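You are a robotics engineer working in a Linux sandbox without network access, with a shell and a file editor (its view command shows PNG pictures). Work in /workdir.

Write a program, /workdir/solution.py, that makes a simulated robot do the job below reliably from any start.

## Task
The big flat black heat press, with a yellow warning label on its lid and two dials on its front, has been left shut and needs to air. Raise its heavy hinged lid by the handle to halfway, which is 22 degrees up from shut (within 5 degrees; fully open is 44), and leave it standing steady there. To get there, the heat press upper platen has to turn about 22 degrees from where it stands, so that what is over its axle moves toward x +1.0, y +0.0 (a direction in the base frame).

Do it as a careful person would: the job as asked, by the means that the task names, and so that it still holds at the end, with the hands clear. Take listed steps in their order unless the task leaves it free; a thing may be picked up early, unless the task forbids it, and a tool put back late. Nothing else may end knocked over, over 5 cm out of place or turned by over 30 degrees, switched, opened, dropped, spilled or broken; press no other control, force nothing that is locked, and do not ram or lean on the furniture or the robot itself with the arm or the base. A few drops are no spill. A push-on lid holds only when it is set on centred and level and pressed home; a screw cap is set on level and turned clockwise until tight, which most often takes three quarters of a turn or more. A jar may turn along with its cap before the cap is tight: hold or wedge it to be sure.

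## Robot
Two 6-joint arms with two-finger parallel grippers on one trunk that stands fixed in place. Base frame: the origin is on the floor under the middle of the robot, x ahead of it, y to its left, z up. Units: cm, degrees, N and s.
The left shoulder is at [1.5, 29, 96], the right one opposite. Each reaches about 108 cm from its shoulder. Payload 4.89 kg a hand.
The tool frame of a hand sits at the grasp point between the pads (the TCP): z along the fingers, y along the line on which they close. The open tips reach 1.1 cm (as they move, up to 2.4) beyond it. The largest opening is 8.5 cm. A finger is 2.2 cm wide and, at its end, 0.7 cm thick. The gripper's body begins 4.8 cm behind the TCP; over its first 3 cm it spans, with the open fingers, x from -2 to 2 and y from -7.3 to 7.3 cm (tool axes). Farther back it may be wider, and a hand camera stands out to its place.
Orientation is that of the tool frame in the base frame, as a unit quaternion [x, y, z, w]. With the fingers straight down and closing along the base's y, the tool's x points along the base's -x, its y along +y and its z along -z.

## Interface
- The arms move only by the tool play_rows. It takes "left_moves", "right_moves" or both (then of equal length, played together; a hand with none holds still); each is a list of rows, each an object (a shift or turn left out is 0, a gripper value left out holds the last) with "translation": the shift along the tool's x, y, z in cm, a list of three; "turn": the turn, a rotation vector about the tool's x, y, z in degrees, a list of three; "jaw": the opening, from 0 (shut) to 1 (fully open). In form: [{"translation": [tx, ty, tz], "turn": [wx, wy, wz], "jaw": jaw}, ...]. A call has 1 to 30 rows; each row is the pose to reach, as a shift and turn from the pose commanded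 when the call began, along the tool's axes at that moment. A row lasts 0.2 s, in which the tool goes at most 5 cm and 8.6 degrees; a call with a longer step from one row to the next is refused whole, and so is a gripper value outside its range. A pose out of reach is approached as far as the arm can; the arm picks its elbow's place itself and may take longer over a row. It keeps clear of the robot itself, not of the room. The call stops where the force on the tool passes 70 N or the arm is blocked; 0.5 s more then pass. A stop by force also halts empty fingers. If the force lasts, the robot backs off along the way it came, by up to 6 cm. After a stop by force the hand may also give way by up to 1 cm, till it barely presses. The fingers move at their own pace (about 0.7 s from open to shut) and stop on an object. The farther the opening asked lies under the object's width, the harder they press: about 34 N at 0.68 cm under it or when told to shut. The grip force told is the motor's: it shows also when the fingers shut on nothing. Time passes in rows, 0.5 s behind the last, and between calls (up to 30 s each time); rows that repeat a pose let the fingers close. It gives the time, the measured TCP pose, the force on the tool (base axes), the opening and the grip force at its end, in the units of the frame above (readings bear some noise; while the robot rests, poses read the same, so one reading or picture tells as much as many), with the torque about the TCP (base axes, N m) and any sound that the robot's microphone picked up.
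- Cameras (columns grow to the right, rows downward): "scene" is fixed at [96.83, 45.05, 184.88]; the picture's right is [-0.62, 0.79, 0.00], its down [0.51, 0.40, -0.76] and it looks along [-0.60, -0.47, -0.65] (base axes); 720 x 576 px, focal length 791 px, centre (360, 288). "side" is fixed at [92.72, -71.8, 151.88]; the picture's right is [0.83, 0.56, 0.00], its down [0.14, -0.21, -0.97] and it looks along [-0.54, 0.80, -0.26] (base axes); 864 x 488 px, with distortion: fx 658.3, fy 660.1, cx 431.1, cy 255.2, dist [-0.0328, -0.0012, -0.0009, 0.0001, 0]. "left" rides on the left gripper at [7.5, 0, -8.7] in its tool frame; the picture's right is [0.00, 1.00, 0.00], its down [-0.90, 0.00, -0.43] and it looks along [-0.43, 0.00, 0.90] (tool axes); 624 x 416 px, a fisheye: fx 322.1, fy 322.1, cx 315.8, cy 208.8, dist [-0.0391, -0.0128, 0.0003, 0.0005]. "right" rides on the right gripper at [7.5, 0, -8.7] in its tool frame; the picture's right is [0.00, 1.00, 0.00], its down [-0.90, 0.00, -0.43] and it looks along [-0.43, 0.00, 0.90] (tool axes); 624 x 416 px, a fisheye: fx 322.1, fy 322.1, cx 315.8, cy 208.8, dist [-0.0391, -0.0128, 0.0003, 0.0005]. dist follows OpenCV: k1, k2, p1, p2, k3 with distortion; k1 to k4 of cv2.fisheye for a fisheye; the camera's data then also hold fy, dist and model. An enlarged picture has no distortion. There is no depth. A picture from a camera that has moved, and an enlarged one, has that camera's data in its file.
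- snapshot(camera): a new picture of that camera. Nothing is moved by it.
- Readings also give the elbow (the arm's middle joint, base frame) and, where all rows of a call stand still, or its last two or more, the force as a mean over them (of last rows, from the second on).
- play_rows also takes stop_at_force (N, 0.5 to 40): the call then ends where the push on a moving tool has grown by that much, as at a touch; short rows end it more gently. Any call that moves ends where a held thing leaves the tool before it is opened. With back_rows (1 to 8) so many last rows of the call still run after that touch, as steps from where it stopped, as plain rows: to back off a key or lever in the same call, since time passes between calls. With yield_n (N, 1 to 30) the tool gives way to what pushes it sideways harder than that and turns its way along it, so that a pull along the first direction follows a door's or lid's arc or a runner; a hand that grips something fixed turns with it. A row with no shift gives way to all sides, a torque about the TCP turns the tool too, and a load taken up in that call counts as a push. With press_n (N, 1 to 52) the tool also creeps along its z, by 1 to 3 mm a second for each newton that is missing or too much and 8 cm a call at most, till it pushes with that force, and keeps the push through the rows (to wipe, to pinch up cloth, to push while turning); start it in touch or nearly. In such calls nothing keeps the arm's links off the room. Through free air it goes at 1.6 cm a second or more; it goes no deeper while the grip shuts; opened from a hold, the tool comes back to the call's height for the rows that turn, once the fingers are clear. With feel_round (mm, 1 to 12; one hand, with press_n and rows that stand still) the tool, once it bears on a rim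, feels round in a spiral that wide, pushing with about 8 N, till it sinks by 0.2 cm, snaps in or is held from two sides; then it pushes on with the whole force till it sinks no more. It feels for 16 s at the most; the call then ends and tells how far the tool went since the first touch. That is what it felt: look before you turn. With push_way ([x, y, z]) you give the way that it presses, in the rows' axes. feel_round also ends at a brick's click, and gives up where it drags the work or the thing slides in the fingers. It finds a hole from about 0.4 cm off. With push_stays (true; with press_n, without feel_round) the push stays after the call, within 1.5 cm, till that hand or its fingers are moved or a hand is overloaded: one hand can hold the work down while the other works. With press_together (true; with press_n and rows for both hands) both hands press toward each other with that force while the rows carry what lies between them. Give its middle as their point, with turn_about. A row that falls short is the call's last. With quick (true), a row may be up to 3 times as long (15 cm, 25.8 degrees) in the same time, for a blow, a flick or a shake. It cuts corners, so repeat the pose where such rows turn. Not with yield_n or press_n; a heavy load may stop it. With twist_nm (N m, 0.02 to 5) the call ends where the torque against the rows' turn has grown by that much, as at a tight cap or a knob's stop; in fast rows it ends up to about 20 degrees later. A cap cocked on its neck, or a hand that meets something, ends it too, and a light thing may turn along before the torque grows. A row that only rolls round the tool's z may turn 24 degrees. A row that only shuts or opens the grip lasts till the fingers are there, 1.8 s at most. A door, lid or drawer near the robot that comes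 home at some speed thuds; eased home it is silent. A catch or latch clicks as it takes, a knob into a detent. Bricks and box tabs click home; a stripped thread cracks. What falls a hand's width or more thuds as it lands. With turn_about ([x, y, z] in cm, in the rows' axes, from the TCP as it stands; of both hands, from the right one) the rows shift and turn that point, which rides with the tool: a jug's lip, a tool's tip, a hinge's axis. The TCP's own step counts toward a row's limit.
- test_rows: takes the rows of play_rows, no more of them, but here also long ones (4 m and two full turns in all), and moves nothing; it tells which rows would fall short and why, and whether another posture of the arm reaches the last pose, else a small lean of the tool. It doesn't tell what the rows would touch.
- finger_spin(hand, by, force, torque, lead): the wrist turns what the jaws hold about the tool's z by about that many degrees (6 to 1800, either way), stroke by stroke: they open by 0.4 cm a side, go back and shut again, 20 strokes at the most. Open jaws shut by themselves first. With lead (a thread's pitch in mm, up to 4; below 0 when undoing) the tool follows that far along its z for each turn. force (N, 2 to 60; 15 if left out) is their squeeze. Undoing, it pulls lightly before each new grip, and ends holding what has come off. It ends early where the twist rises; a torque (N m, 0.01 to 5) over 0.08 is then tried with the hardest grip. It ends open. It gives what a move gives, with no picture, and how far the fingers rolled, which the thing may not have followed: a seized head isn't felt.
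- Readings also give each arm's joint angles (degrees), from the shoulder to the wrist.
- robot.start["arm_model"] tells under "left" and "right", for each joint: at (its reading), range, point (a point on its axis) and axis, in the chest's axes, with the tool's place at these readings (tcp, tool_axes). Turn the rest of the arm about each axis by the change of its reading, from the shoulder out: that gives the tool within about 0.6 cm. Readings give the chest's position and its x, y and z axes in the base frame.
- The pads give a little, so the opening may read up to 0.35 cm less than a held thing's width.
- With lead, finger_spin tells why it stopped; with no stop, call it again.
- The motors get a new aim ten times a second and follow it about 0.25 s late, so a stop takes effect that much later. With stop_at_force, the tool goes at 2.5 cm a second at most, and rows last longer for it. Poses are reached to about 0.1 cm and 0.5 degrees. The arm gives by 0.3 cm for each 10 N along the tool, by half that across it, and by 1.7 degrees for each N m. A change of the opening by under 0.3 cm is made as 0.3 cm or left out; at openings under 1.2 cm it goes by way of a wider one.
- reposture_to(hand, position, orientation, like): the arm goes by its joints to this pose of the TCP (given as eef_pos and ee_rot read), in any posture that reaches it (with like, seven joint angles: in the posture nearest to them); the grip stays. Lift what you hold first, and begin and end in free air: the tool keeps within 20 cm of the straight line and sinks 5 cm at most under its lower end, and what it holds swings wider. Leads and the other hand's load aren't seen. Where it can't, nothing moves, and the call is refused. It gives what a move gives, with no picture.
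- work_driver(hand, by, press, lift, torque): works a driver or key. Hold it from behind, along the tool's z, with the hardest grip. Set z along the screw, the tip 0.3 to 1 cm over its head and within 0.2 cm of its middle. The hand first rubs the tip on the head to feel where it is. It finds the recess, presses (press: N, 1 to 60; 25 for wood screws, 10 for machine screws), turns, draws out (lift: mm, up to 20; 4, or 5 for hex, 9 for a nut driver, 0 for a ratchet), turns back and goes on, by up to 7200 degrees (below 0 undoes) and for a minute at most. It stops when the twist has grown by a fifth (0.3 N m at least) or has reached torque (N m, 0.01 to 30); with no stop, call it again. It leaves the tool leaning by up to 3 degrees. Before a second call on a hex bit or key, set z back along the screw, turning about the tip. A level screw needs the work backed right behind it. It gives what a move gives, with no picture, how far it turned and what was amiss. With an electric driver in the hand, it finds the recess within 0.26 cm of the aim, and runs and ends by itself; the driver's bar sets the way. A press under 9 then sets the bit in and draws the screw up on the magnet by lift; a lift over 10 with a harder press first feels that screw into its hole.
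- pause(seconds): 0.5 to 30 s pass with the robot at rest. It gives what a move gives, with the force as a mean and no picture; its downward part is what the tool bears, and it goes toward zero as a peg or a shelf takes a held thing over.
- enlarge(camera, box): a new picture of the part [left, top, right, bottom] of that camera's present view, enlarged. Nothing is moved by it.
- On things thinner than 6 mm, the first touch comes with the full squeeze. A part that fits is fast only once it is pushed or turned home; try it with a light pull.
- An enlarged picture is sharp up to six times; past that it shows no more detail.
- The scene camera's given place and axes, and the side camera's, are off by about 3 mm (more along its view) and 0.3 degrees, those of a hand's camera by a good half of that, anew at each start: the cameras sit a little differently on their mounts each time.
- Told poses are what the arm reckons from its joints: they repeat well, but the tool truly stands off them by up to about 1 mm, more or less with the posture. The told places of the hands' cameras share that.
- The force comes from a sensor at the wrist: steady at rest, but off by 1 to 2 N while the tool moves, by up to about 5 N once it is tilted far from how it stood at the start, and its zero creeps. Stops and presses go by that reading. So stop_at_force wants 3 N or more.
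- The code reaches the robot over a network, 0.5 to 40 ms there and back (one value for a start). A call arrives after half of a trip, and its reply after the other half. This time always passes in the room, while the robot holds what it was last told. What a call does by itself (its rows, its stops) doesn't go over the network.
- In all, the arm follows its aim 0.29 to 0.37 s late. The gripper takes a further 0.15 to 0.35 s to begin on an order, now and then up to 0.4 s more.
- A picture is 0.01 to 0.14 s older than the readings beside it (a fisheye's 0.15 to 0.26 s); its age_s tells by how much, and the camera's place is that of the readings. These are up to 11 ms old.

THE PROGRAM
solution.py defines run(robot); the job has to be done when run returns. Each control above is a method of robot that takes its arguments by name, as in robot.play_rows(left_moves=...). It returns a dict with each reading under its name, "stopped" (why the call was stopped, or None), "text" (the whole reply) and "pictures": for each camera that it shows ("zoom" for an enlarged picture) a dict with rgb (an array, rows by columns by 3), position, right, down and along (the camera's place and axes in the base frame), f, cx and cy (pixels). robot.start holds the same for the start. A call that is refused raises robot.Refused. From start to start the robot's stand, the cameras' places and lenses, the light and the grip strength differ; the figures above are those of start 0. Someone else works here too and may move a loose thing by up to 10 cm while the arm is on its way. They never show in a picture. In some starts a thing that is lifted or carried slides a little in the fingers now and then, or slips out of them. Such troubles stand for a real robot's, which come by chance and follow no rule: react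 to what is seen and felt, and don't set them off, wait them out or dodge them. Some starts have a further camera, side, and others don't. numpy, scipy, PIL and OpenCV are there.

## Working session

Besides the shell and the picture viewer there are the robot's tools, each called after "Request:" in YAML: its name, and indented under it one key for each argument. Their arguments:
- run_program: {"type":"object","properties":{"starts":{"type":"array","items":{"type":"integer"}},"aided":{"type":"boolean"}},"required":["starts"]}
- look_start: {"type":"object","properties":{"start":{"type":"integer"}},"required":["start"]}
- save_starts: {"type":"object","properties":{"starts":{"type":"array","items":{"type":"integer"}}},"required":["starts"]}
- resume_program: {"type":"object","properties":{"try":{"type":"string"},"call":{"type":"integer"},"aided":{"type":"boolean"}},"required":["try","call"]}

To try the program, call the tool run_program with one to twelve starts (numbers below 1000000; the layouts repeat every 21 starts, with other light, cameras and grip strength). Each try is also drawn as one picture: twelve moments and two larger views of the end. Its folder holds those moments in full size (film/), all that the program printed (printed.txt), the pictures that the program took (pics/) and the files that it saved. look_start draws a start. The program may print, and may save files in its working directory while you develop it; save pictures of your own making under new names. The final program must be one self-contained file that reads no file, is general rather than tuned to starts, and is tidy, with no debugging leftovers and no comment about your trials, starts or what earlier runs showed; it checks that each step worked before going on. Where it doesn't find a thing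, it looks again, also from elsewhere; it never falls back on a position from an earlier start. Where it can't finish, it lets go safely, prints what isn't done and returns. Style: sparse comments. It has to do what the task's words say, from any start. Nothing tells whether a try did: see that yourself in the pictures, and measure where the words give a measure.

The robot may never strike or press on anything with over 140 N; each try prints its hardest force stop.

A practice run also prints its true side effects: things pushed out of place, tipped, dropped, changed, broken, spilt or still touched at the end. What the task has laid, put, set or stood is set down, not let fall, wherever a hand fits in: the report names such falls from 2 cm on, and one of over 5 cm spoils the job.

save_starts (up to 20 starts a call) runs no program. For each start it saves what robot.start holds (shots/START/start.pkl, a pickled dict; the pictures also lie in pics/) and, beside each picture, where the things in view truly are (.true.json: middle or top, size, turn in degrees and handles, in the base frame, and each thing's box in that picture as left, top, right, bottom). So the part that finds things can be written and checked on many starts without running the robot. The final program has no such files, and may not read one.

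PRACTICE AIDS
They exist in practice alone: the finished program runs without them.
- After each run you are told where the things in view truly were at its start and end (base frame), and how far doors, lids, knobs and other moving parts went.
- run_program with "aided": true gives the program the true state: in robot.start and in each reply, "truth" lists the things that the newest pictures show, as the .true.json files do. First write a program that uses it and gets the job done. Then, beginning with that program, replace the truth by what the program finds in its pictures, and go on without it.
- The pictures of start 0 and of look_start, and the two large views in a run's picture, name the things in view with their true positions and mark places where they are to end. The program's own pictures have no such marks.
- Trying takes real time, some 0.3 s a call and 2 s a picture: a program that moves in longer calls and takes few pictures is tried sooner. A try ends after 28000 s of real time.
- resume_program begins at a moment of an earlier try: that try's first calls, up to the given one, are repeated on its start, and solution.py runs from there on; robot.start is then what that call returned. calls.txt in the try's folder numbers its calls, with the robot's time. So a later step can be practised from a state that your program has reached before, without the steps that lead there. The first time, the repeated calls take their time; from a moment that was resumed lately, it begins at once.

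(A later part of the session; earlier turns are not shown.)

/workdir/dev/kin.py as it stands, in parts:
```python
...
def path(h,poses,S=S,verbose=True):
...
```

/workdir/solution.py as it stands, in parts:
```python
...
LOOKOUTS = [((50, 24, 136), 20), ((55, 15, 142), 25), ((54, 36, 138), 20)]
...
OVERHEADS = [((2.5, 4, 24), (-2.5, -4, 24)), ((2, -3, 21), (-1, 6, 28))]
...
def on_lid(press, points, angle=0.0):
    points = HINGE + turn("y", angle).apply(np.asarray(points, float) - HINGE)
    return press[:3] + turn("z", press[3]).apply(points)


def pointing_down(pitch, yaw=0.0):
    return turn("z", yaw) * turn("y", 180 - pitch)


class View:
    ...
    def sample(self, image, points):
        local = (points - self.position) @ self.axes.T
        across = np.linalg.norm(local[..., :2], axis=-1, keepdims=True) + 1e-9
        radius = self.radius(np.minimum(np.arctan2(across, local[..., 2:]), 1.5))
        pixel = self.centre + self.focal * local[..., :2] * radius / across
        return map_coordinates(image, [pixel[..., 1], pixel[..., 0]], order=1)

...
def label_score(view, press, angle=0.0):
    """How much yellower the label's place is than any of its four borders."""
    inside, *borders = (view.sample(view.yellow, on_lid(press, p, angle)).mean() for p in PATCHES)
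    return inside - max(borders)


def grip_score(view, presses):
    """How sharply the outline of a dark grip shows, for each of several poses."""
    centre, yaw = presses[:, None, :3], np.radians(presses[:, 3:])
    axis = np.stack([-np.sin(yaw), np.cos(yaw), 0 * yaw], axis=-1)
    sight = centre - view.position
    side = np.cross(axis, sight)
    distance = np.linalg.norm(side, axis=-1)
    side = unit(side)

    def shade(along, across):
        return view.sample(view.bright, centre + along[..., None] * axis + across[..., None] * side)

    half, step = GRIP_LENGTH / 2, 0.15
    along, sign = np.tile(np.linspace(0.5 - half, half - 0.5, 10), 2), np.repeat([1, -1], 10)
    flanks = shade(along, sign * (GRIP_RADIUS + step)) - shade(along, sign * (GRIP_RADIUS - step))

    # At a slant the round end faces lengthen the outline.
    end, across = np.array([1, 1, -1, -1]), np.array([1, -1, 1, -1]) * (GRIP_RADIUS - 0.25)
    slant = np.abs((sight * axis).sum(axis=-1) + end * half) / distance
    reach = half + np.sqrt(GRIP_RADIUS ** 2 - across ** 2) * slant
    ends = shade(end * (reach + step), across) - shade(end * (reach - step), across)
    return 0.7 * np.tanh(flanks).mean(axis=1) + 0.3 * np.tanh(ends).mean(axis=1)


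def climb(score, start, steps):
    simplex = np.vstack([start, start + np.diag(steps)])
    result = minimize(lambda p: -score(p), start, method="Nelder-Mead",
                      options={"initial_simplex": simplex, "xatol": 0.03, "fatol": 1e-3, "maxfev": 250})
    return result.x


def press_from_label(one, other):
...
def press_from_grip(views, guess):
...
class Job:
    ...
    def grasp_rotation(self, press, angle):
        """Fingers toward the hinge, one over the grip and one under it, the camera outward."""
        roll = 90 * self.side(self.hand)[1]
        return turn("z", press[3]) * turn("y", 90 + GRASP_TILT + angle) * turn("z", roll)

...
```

```bash
cd /workdir; sed -i 's/^LABEL = .*/LABEL = np.array([12.7, 0.0, -4.2])/; s/half, step = GRIP_LENGTH \/ 2, 0.15/half, step = GRIP_LENGTH \/ 2, 0.2/; s/0.7 \* np.tanh(flanks).mean(axis=1) + 0.3 \* np.tanh(ends)/0.7 * np.tanh(2 * flanks).mean(axis=1) + 0.3 * np.tanh(2 * ends)/' solution.py; cd dev; cat > t2.py <<'EOF'
import sys; sys.path.insert(0,'/workdir')
import pickle, time, numpy as np, solution as S, kin
np.set_printoptions(precision=2,suppress=True,linewidth=200)
sh=[p for p,_ in pickle.load(open('../runs/004_start1/shots.pkl','rb'))]
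V=[S.View(p) for p in sh]
T=np.array([53.5,6.5,103,0])
for d in ([1,1,-1,2],[-2,-1.5,2,-3],[0,0,0,0]):
    g=S.press_from_grip(V[2:4],T+d); print(g-T if g is not None else None,[S.grip_score(v,T[None]) for v in V[2:4]])
print('far guess', [S.press_from_grip(V[2:4],T+d) for d in ([5,0,0,0],[-7,0,0,0],[0,8,0,0])])
for i in (8,11):
    print(np.array([S.label_score(V[i],T,a) for a in np.arange(18,27,.5)]))
for H in ([53.5,6.5,103],[58.5,1.5,103]):
    P=np.r_[H,0]; print('--',H)
    J=S.Job.__new__(S.Job); J.hand='left'
    poses=[(np.array(p,float),S.pointing_down(t)) for p,t in S.LOOKOUTS[::-1]]
    for pair in S.OVERHEADS[::-1]:
      for pl in pair:
        R=S.pointing_down(-3); poses.append((S.on_lid(P,pl)-R.apply([7.5,0,-8.7]),R))
    G=J.grasp_rotation(P,0); ready=P[:3]-G.apply([0,0,10]); poses+=[(np.r_[ready[:2],117],G),(ready,G),(P[:3],G)]
    G=J.grasp_rotation(P,22); g=S.on_lid(P,[0,0,0],22); poses+=[(g,G),(g-G.apply([0,0,10]),G)]
    poses+=[(S.on_lid(P,[-8,0,h]),J.grasp_rotation(P,5)) for h in (22,32)]
    kin.path('left',poses)
EOF
python3 t2.py
```

```text
[-0.16 -0.24 -0.38 -0.24] [array([0.57], dtype=float32), array([0.54], dtype=float32)]
[-0.16 -0.24 -0.38 -0.22] [array([0.57], dtype=float32), array([0.54], dtype=float32)]
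[-0.16 -0.24 -0.39 -0.23] [array([0.57], dtype=float32), array([0.54], dtype=float32)]
far guess [None, None, None]
[-0.39 -0.43 -0.37 -0.37 -0.17  0.07  0.25  0.34  0.33  0.23  0.03 -0.12 -0.3  -0.43 -0.46 -0.35 -0.25 -0.14]
[-0.39 -0.43 -0.36 -0.36 -0.16  0.07  0.25  0.38  0.37  0.22  0.03 -0.13 -0.29 -0.43 -0.45 -0.35 -0.25 -0.13]
-- [53.5, 6.5, 103]
left [ 54.  36. 138.] q [-11.  -8.   0.  68.  80.  86. -10.] err 0.0 min elbow x -2.4 elb [  1.  40. 138.] w [ 34.  47. 157.] [ 36.  34. 157.]
left [ 55.  15. 142.] q [18.  5.  0. 52. 81. 98. 17.] err 0.0 min elbow x 1.0 elb [  9.  40. 138.] w [ 40.  30. 160.] [ 36.  18. 160.]
left [ 50.  24. 136.] q [ 7. -9. -0. 73. 83. 92.  7.] err 0.0 min elbow x -0.9 elb [ -1.  42. 138.] w [ 34.  38. 155.] [ 32.  25. 155.]
left [ 63.   4. 115.] q [23. 27.  0. 54. 79. 89. 23.] err 0.0 min elbow x 1.8 elb [ 24.  34. 134.] w [ 59.  19. 140.] [ 55.   7. 140.]
left [ 60.  12. 122.] q [16. 18.  0. 57. 72. 89. 16.] err 0.0 min elbow x 18.2 elb [ 18.  38. 136.] w [ 55.  27. 147.] [ 51.  15. 147.]
left [ 63.  10. 118.] q [17. 23.  0. 56. 76. 89. 17.] err 0.0 min elbow x 18.6 elb [ 22.  37. 135.] w [ 58.  26. 143.] [ 55.  13. 143.]
left [ 58.   2. 118.] q [25. 23.  0. 56. 76. 89. 25.] err 0.0 min elbow x 20.7 elb [ 21.  34. 135.] w [ 56.  18. 143.] [ 50.   7. 143.]
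left [ 44.   6. 117.] q [ 46.  -1.  -0. 125. 186. 133. -70.] err 0.0 min elbow x 5.0 elb [  5.  42. 138.] w [ 27.  19. 116.] [ 18.  10. 116.]
left [ 44.   6. 106.] q [ 46.  12.   0. 132. 206. 133. -70.] err 0.0 min elbow x 5.6 elb [ 11.  35. 138.] w [ 27.  19. 106.] [ 18.  10. 106.]
left [ 54.   6. 103.] q [ 37.  22.   0. 126. 213. 125. -76.] err 0.0 min elbow x 12.3 elb [ 18.  32. 135.] w [ 35.  19. 102.] [ 27.   9. 102.]
left [ 58.   6. 124.] q [ 30.   2.  -0.  96. 141. 112. -69.] err 0.0 min elbow x 6.7 elb [  7.  41. 138.] w [ 40.  21. 134.] [ 34.  10. 134.]
left [ 51.   7. 131.] q [ 36.  -6.  -0.  93. 129. 116. -64.] err 0.0 min elbow x 2.1 elb [  2.  44. 138.] w [ 34.  21. 140.] [ 27.  11. 140.]
left [ 46.   6. 125.] q [ 44.  -8.   0. 114. 164. 129. -68.] err 0.0 min elbow x 0.9 elb [  1.  45. 138.] w [ 28.  19. 127.] [ 20.  10. 127.]
left [ 46.   6. 135.] q [ 44. -10.  -0. 101. 149. 129. -68.] err 0.0 min elbow x 0.2 elb [  0.  47. 138.] w [ 28.  19. 137.] [ 20.  10. 137.]
-- [58.5, 1.5, 103]
left [ 54.  36. 138.] q [-11.  -8.   0.  68.  80.  86. -10.] err 0.0 min elbow x -2.4 elb [  1.  40. 138.] w [ 34.  47. 157.] [ 36.  34. 157.]
left [ 55.  15. 142.] q [18.  5.  0. 52. 81. 98. 17.] err 0.0 min elbow x 1.0 elb [  9.  40. 138.] w [ 40.  30. 160.] [ 36.  18. 160.]
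left [ 50.  24. 136.] q [ 7. -9. -0. 73. 83. 92.  7.] err 0.0 min elbow x -0.9 elb [ -1.  42. 138.] w [ 34.  38. 155.] [ 32.  25. 155.]
left [ 68.  -2. 115.] q [25. 41. -0. 32. 70. 89. 25.] err 0.0 min elbow x 2.6 elb [ 31.  30. 128.] w [ 65.  14. 140.] [ 60.   3. 140.]
left [ 65.   8. 122.] q [19. 30. -0. 40. 67. 89. 19.] err 0.0 min elbow x 25.7 elb [ 26.  35. 133.] w [ 60.  23. 147.] [ 56.  11. 147.]
left [ 68.   6. 118.] q [19. 35.  0. 37. 70. 89. 19.] err 0.0 min elbow x 26.0 elb [ 29.  33. 131.] w [ 64.  21. 143.] [ 60.   9. 143.]
left [ 63.  -2. 118.] q [27. 36. -0. 36. 69. 89. 27.] err 0.0 min elbow x 27.9 elb [ 28.  30. 130.] w [ 61.  13. 143.] [ 55.   2. 143.]
left [ 49.   1. 117.] q [ 46.   8.   0. 115. 186. 133. -70.] err 0.0 min elbow x 9.6 elb [ 10.  37. 138.] w [ 32.  14. 116.] [ 23.   5. 116.]
left [ 49.   1. 106.] q [ 46.  19.  -0. 122. 203. 133. -70.] err 0.0 min elbow x 10.2 elb [ 15.  32. 136.] w [ 32.  14. 106.] [ 23.   5. 106.]
left [ 58.   2. 103.] q [ 38.  29.  -0. 114. 208. 126. -75.] err 0.0 min elbow x 15.9 elb [ 22.  29. 133.] w [ 40.  14. 102.] [ 32.   4. 102.]
left [ 63.   2. 124.] q [ 32.  11.   0.  85. 139. 113. -67.] err 0.0 min elbow x 12.6 elb [ 13.  37. 138.] w [ 46.  16. 134.] [ 39.   5. 134.]
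left [ 56.   2. 131.] q [ 37.   4.  -0.  83. 128. 117. -63.] err 0.0 min elbow x 8.0 elb [  8.  40. 138.] w [ 39.  16. 141.] [ 32.   6. 141.]
left [ 50.   2. 125.] q [ 44.   2.  -0. 105. 164. 129. -68.] err 0.0 min elbow x 6.4 elb [  7.  40. 138.] w [ 33.  14. 127.] [ 25.   5. 127.]
left [ 50.   2. 135.] q [ 44.  -0.  -0.  93. 149. 129. -68.] err 0.0 min elbow x 5.4 elb [  5.  42. 138.] w [ 33.  14. 137.] [ 25.   5. 137.]
```

Request:
run_program:
  starts: [0,4,5,9,13,18]

```text
start 0: the program ran to its end; ended at 48 s after 25 calls; force stops 0; side effects: none; picture: runs/005_start0/film.png
truly, at the start (base frame, cm): heat press upper platen middle [90.7, 1.5, 98.8], turned to -0.0 degrees (shut 0.0, open 44.0)
truly, at the end (base frame, cm): heat press upper platen middle [91.3, 1.5, 108.3], turned to 22.0 degrees (shut 0.0, open 44.0); heat press time dial middle [68.0, 1.2, 87.8], turned to 0.0 degrees (shut 0.0, open 140.0); heat press heat dial middle [68.0, 11.0, 87.8], turned to 0.0 degrees (shut 0.0, open 180.0)
truly, parts that move: heat press upper platen turns from 0 (shut) to 44 (open) degrees: -0 at the start, -0 to 22 on the way, 22 at the end; heat press time dial turns from 0 (shut) to 140 (open) degrees: 0 at the start, 0 to 0 on the way, 0 at the end; heat press heat dial turns from 0 (shut) to 180 (open) degrees: 0 at the start, 0 to 0 on the way, 0 at the end; heat press power switch slides from 0 (shut) to 14 (open) mm: -0 at the start, -0 to -0 on the way, -0 at the end; cap press power switch slides from 0 (shut) to 14 (open) mm: -0 at the start, -0 to -0 on the way, -0 at the end
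The lid stands steady at 21.2 degrees.

start 4: the program ran to its end; ended at 47 s after 25 calls; force stops 0; side effects: none; picture: runs/005_start4/film.png
truly, at the start (base frame, cm): heat press upper platen middle [85.7, 6.5, 98.8], turned to -0.0 degrees (shut 0.0, open 44.0)
truly, at the end (base frame, cm): heat press upper platen middle [86.3, 6.5, 108.3], turned to 22.1 degrees (shut 0.0, open 44.0); heat press time dial middle [63.0, 6.2, 87.8], turned to 0.0 degrees (shut 0.0, open 140.0); heat press heat dial middle [63.0, 16.0, 87.8], turned to 0.0 degrees (shut 0.0, open 180.0)
truly, parts that move: heat press upper platen turns from 0 (shut) to 44 (open) degrees: -0 at the start, -0 to 22.1 on the way, 22.1 at the end; heat press time dial turns from 0 (shut) to 140 (open) degrees: 0 at the start, 0 to 0 on the way, 0 at the end; heat press heat dial turns from 0 (shut) to 180 (open) degrees: 0 at the start, 0 to 0 on the way, 0 at the end; heat press power switch slides from 0 (shut) to 14 (open) mm: -0 at the start, -0 to -0 on the way, -0 at the end; cap press power switch slides from 0 (shut) to 14 (open) mm: -0 at the start, -0 to -0 on the way, -0 at the end
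The lid stands steady at 21.6 degrees.

start 5: the program ran to its end; ended at 49 s after 25 calls; force stops 0; side effects: none; picture: runs/005_start5/film.png
truly, at the start (base frame, cm): heat press upper platen middle [85.7, 1.5, 98.8], turned to -0.0 degrees (shut 0.0, open 44.0)
truly, at the end (base frame, cm): heat press upper platen middle [86.3, 1.5, 108.3], turned to 22.0 degrees (shut 0.0, open 44.0); heat press time dial middle [63.0, 1.2, 87.8], turned to 0.0 degrees (shut 0.0, open 140.0); heat press heat dial middle [63.0, 11.0, 87.8], turned to 0.0 degrees (shut 0.0, open 180.0); heat press power switch middle [63.0, 18.5, 87.1], slid to -0.0 (shut 0.0, open 1.4)
truly, parts that move: heat press upper platen turns from 0 (shut) to 44 (open) degrees: -0 at the start, -0 to 22 on the way, 22 at the end; heat press time dial turns from 0 (shut) to 140 (open) degrees: 0 at the start, 0 to 0 on the way, 0 at the end; heat press heat dial turns from 0 (shut) to 180 (open) degrees: 0 at the start, 0 to 0 on the way, 0 at the end; heat press power switch slides from 0 (shut) to 14 (open) mm: -0 at the start, -0 to -0 on the way, -0 at the end; cap press power switch slides from 0 (shut) to 14 (open) mm: -0 at the start, -0 to -0 on the way, -0 at the end
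The lid stands steady at 21.6 degrees.

start 9: the program ran to its end; ended at 48 s after 25 calls; force stops 0; side effects: none; picture: runs/005_start9/film.png
truly, at the start (base frame, cm): heat press upper platen middle [90.7, 1.5, 98.8], turned to -0.0 degrees (shut 0.0, open 44.0)
truly, at the end (base frame, cm): heat press upper platen middle [91.3, 1.5, 108.3], turned to 22.1 degrees (shut 0.0, open 44.0); heat press time dial middle [68.0, 1.2, 87.8], turned to 0.0 degrees (shut 0.0, open 140.0); heat press heat dial middle [68.0, 11.0, 87.8], turned to 0.0 degrees (shut 0.0, open 180.0); heat press power switch middle [68.0, 18.5, 87.1], slid to -0.0 (shut 0.0, open 1.4)
truly, parts that move: heat press upper platen turns from 0 (shut) to 44 (open) degrees: -0 at the start, -0 to 22.1 on the way, 22.1 at the end; heat press time dial turns from 0 (shut) to 140 (open) degrees: 0 at the start, 0 to 0 on the way, 0 at the end; heat press heat dial turns from 0 (shut) to 180 (open) degrees: 0 at the start, 0 to 0 on the way, 0 at the end; heat press power switch slides from 0 (shut) to 14 (open) mm: -0 at the start, -0 to -0 on the way, -0 at the end; cap press power switch slides from 0 (shut) to 14 (open) mm: -0 at the start, -0 to -0 on the way, -0 at the end
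The lid stands steady at 21.8 degrees.

start 13: the program ran to its end; ended at 48 s after 25 calls; force stops 0; side effects: none; picture: runs/005_start13/film.png
truly, at the start (base frame, cm): heat press upper platen middle [85.7, 6.5, 98.8], turned to -0.0 degrees (shut 0.0, open 44.0)
truly, at the end (base frame, cm): heat press upper platen middle [86.3, 6.5, 108.3], turned to 22.0 degrees (shut 0.0, open 44.0); heat press time dial middle [63.0, 6.2, 87.8], turned to 0.0 degrees (shut 0.0, open 140.0); heat press heat dial middle [63.0, 16.0, 87.8], turned to 0.0 degrees (shut 0.0, open 180.0)
truly, parts that move: heat press upper platen turns from 0 (shut) to 44 (open) degrees: -0 at the start, -0 to 22 on the way, 22 at the end; heat press time dial turns from 0 (shut) to 140 (open) degrees: 0 at the start, 0 to 0 on the way, 0 at the end; heat press heat dial turns from 0 (shut) to 180 (open) degrees: 0 at the start, 0 to 0 on the way, 0 at the end; heat press power switch slides from 0 (shut) to 14 (open) mm: -0 at the start, -0 to -0 on the way, -0 at the end; cap press power switch slides from 0 (shut) to 14 (open) mm: -0 at the start, -0 to -0 on the way, -0 at the end
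The lid stands steady at 21.2 degrees.

start 18: the program ran to its end; ended at 47 s after 25 calls; force stops 0; side effects: none; picture: runs/005_start18/film.png
truly, at the start (base frame, cm): heat press upper platen middle [85.7, 1.5, 98.8], turned to -0.0 degrees (shut 0.0, open 44.0)
truly, at the end (base frame, cm): heat press upper platen middle [86.3, 1.5, 108.2], turned to 21.8 degrees (shut 0.0, open 44.0); heat press time dial middle [63.0, 1.2, 87.8], turned to 0.0 degrees (shut 0.0, open 140.0); heat press heat dial middle [63.0, 11.0, 87.8], turned to 0.0 degrees (shut 0.0, open 180.0)
truly, parts that move: heat press upper platen turns from 0 (shut) to 44 (open) degrees: -0 at the start, -0 to 21.8 on the way, 21.8 at the end; heat press time dial turns from 0 (shut) to 140 (open) degrees: 0 at the start, 0 to 0 on the way, 0 at the end; heat press heat dial turns from 0 (shut) to 180 (open) degrees: 0 at the start, 0 to 0 on the way, 0 at the end; heat press power switch slides from 0 (shut) to 14 (open) mm: -0 at the start, -0 to -0 on the way, -0 at the end
The lid stands steady at 21.6 degrees.
```

View /workdir/runs/005_start13/film.png

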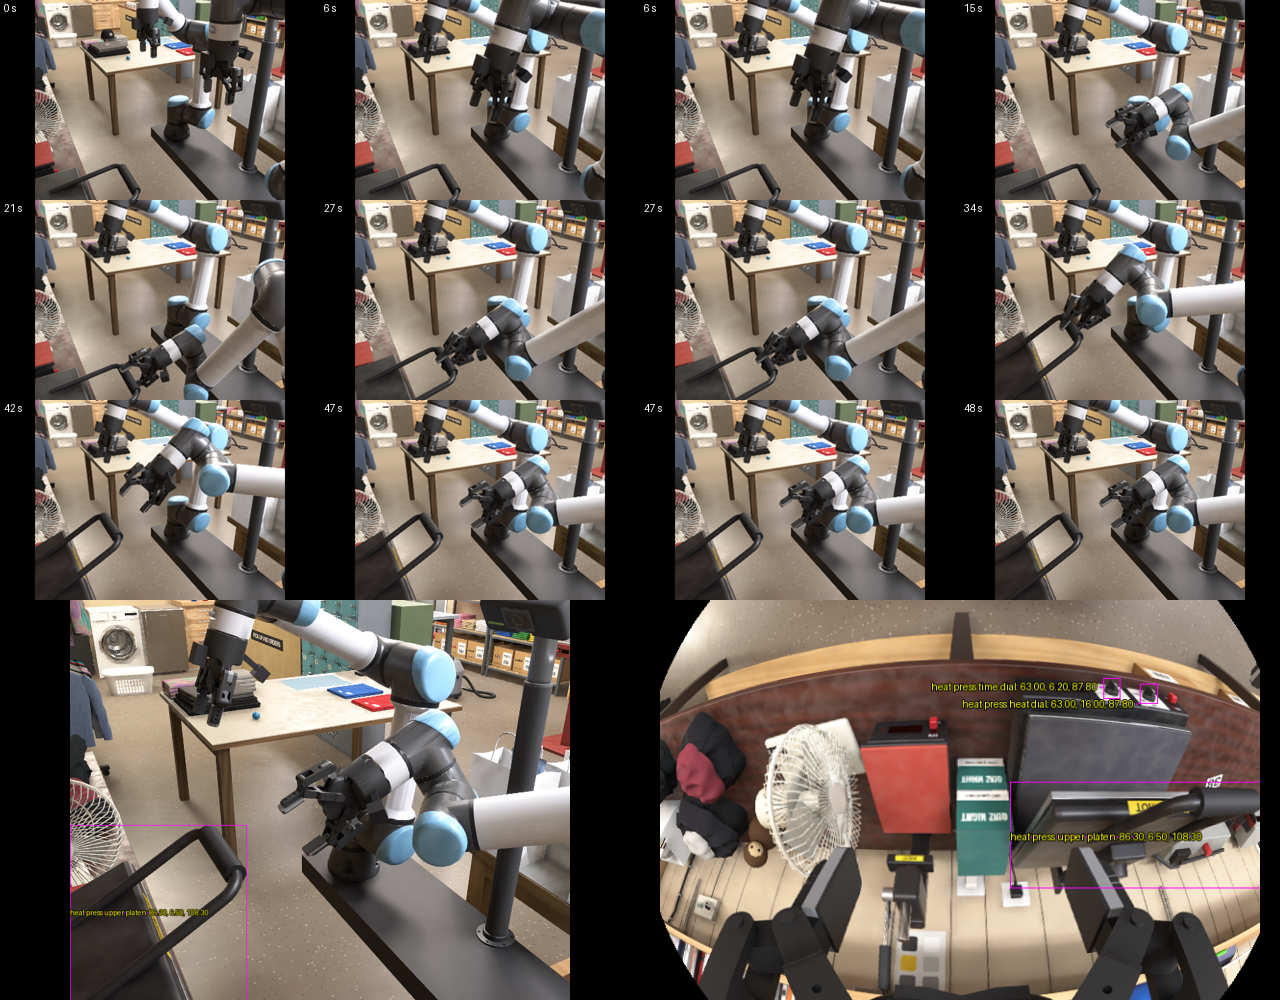

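```bash
cd /workdir/dev; cat > t3.py <<'EOF'
import sys; sys.path.insert(0,'/workdir')
import glob, json, numpy as np, solution as S
from PIL import Image
np.set_printoptions(precision=2,suppress=True,linewidth=200)
def load(f):
    p=json.load(open(f[:-3]+'json')); p['rgb']=np.array(Image.open(f).convert('RGB')); return S.View(p)
LAY={}
for i in range(21): LAY[i]=json.load(open(f'/workdir/shots/{i}/pics/000_right.true.json'))['things'][0]['handles'][0]
if __name__=='__main__':
  for d in sorted(glob.glob(sys.argv[1])):
    n=int(d.split('start')[-1]); T=np.r_[LAY[n%21],0]
    fs=[f for f in sorted(glob.glob(d+'/pics/*.png')) if '/000_' not in f]; V=[load(f) for f in fs]
    g=S.press_from_label(V[0],V[1]); p=S.press_from_grip(V[2:4],g)
    print(n,len(V),'coarse',g-T,np.array([S.label_score(v,g) for v in V[:2]]),'fine',p-T,np.array([S.grip_score(v,p[None])[0] for v in V[2:4]]),np.array([S.label_score(v,p) for v in V[2:4]]))
    o=[]
    for v in V[-2:]:
        A=np.arange(-3,47,.2); s=np.array([S.label_score(v,p,a) for a in A]); far=np.abs(A-22)>4
        o.append((A[s.argmax()],s.max(),s[far].max()))
    print('    end (angle, score, best other)',np.array(o).ravel())
EOF
python3 t3.py '/workdir/runs/005_*'; cd ../runs; python3 -c "
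from PIL import Image
import glob
M=Image.new('RGB',(468*4,312*3))
for j,d in enumerate(['005_start13','005_start18','005_start0']):
  fs=[f for f in sorted(glob.glob(d+'/pics/*.png')) if '/000_' not in f]
  for i,k in enumerate((2,3,6,7)): M.paste(Image.open(fs[k]).resize((468,312)),(i*468,j*312))
M.save('/workdir/d.png')
"; cat 005_start18/calls.txt
```

```text
0 8 coarse [ 0.31 -0.33 -0.02  0.2 ] [0.83 0.9 ] fine [-0.18 -0.17  0.    0.54] [0.79 0.9 ] [0.4  0.83]
    end (angle, score, best other) [21.4   1.    0.01 20.8   0.15  0.  ]
13 8 coarse [-0.04  0.25  0.3  -0.07] [0.93 0.89] fine [-0.09 -0.15  0.17  0.14] [0.81 0.87] [0.31 0.66]
    end (angle, score, best other) [21.    0.91  0.   21.4   0.32  0.  ]
18 8 coarse [-0.21  0.7  -0.12 -1.45] [0.44 0.45] fine [-0.58 -0.    0.21 -0.15] [0.75 0.83] [0.6  0.96]
    end (angle, score, best other) [21.8   0.65  0.   21.6   0.14  0.  ]
4 8 coarse [ 0.27  0.27 -0.02 -0.11] [0.8  0.82] fine [-0.06 -0.01  0.08  0.03] [0.8  0.85] [0.58 0.87]
    end (angle, score, best other) [21.4   0.98  0.   20.8   0.09  0.01]
5 8 coarse [ 0.21 -0.08  0.06 -0.07] [0.86 0.85] fine [-0.03 -0.03 -0.09  0.03] [0.87 0.89] [0.18 0.82]
    end (angle, score, best other) [22.    1.    0.02 21.4   0.08  0.  ]
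9 8 coarse [-0.32 -0.15  0.73  0.  ] [0.94 0.92] fine [ 0.05 -0.46 -0.28  0.16] [0.81 0.89] [0.04 0.67]
    end (angle, score, best other) [22.    0.91  0.   21.8   0.48  0.  ]
1 2.2 s play_rows
2 4.2 s play_rows
3 4.2 s snapshot
4 4.2 s snapshot
5 5.7 s play_rows
6 8.7 s play_rows
7 8.7 s snapshot
8 10.2 s play_rows
9 10.2 s snapshot
10 15.2 s play_rows
11 16.8 s play_rows
12 21.4 s play_rows
13 23.0 s play_rows
14 26.6 s play_rows
15 30.2 s play_rows
16 33.8 s play_rows
17 35.8 s play_rows
18 40.4 s play_rows
19 41.9 s play_rows
20 41.9 s snapshot
21 41.9 s snapshot
22 45.6 s pause
23 46.5 s play_rows
24 46.5 s snapshot
25 46.5 s snapshot
```

View /workdir/d.png

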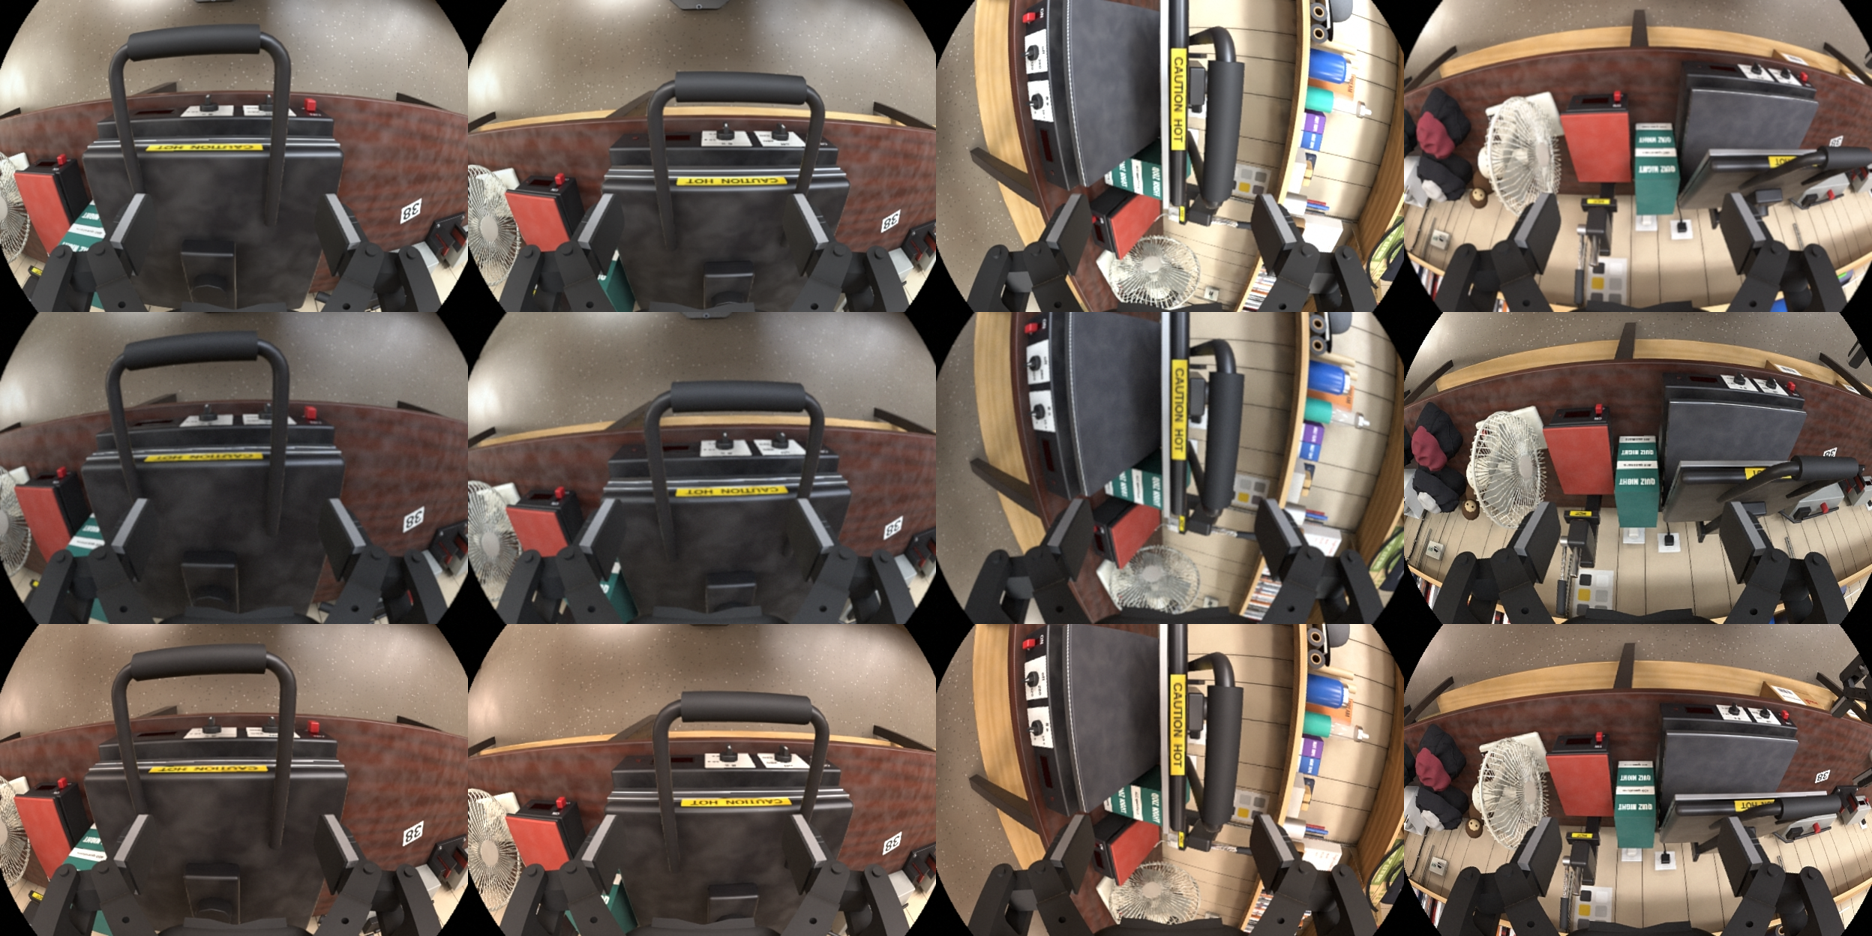

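```bash
cd /workdir/dev; cat > t4.py <<'EOF'
from t3 import *
import cv2
def front(f,T,ang):
    v=load(f); rgb=np.array(Image.open(f).convert('RGB')).astype('f4')
    a,b=np.meshgrid(np.arange(-3,3,.04),np.arange(-11,11,.04),indexing='ij')
    P=S.on_lid(T,(S.LABEL+np.stack([0*a,-b,-a],-1)).reshape(-1,3),ang).reshape(a.shape+(3,))
    im=np.stack([v.sample(rgb[...,c],P) for c in range(3)],-1).astype('u1').copy()
    cv2.rectangle(im,(int(3.5*25),int(1.9*25)),(int(18.5*25),int(4.1*25)),(255,0,0),1); return im
def top(f,T):
    v=load(f); rgb=np.array(Image.open(f).convert('RGB')).astype('f4')
    a,b=np.meshgrid(np.arange(-3,3,.04),np.arange(-11,11,.04),indexing='ij')
    P=T[:3]+np.stack([a,b,0*a],-1)
    im=np.stack([v.sample(rgb[...,c],P) for c in range(3)],-1).astype('u1').copy()
    cv2.rectangle(im,(int(4.5*25),int(1.5*25)),(int(17.5*25),int(4.5*25)),(255,0,0),1); return im
cols=[]
for n,ang in ((18,21.8),(13,22),(9,22.1)):
    d=f'/workdir/runs/005_start{n}'; T=np.r_[LAY[n%21],0]
    fs=[f for f in sorted(glob.glob(d+'/pics/*.png')) if '/000_' not in f]
    cols.append(np.vstack([front(fs[0],T,0),front(fs[1],T,0),top(fs[2],T),top(fs[3],T),front(fs[3],T,0),front(fs[4],T,ang),front(fs[6],T,ang)]))
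    print([ (json.load(open(f[:-3]+'json'))['age_s']) for f in fs], json.load(open(fs[0][:-3]+'json')))
Image.fromarray(np.hstack(cols)).save('../c.png')
views=[]
for n,ang in ((18,21.8),(13,22),(9,22.1),(0,22),(4,22.1),(5,22)):
    d=f'/workdir/runs/005_start{n}'; T=np.r_[LAY[n%21],0]
    fs=[f for f in sorted(glob.glob(d+'/pics/*.png')) if '/000_' not in f]
    views+=[(load(fs[i]),T,0) for i in (0,1,2,3)]+[(load(fs[i]),T,ang) for i in (4,6)]
def f(d):
    S.PATCHES=[p+d for p in P0]
    return np.mean([S.label_score(v,t,a) for v,t,a in views])
P0=S.PATCHES
print(f(np.zeros(3))); d=S.climb(f,np.zeros(3),[.3,.3,.3]); print(S.LABEL+d,f(d))
EOF
python3 t4.py
```

```text
[0.218, 0.185, 0.213, 0.2, 0.202, 0.205, 0.227, 0.207] {'position': [39.97, 24.04, 141.55], 'right': [0.003, 1.0, 0.0015], 'down': [0.6994, -0.0031, 0.7147], 'along': [0.7147, -0.0011, -0.6994], 'f': 322.1, 'cx': 315.8, 'cy': 208.8, 'fy': 322.1, 'dist': [-0.0391, -0.0128, 0.0003, 0.0005], 'model': 'fisheye', 'age_s': 0.218}
[0.193, 0.191, 0.197, 0.216, 0.188, 0.186, 0.193, 0.191] {'position': [39.99, 24.05, 141.54], 'right': [-0.0007, 1.0, -0.0003], 'down': [0.702, 0.0007, 0.7122], 'along': [0.7122, 0.0003, -0.702], 'f': 322.1, 'cx': 315.8, 'cy': 208.8, 'fy': 322.1, 'dist': [-0.0391, -0.0128, 0.0003, 0.0005], 'model': 'fisheye', 'age_s': 0.193}
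[0.184, 0.239, 0.185, 0.189, 0.198, 0.222, 0.195, 0.219] {'position': [39.97, 24.03, 141.47], 'right': [0.0051, 1.0, 0.0004], 'down': [0.6991, -0.0039, 0.7149], 'along': [0.7149, -0.0033, -0.6992], 'f': 322.1, 'cx': 315.8, 'cy': 208.8, 'fy': 322.1, 'dist': [-0.0391, -0.0128, 0.0003, 0.0005], 'model': 'fisheye', 'age_s': 0.184}
0.6442149
[12.97  0.05 -4.5 ] 0.7626828
```

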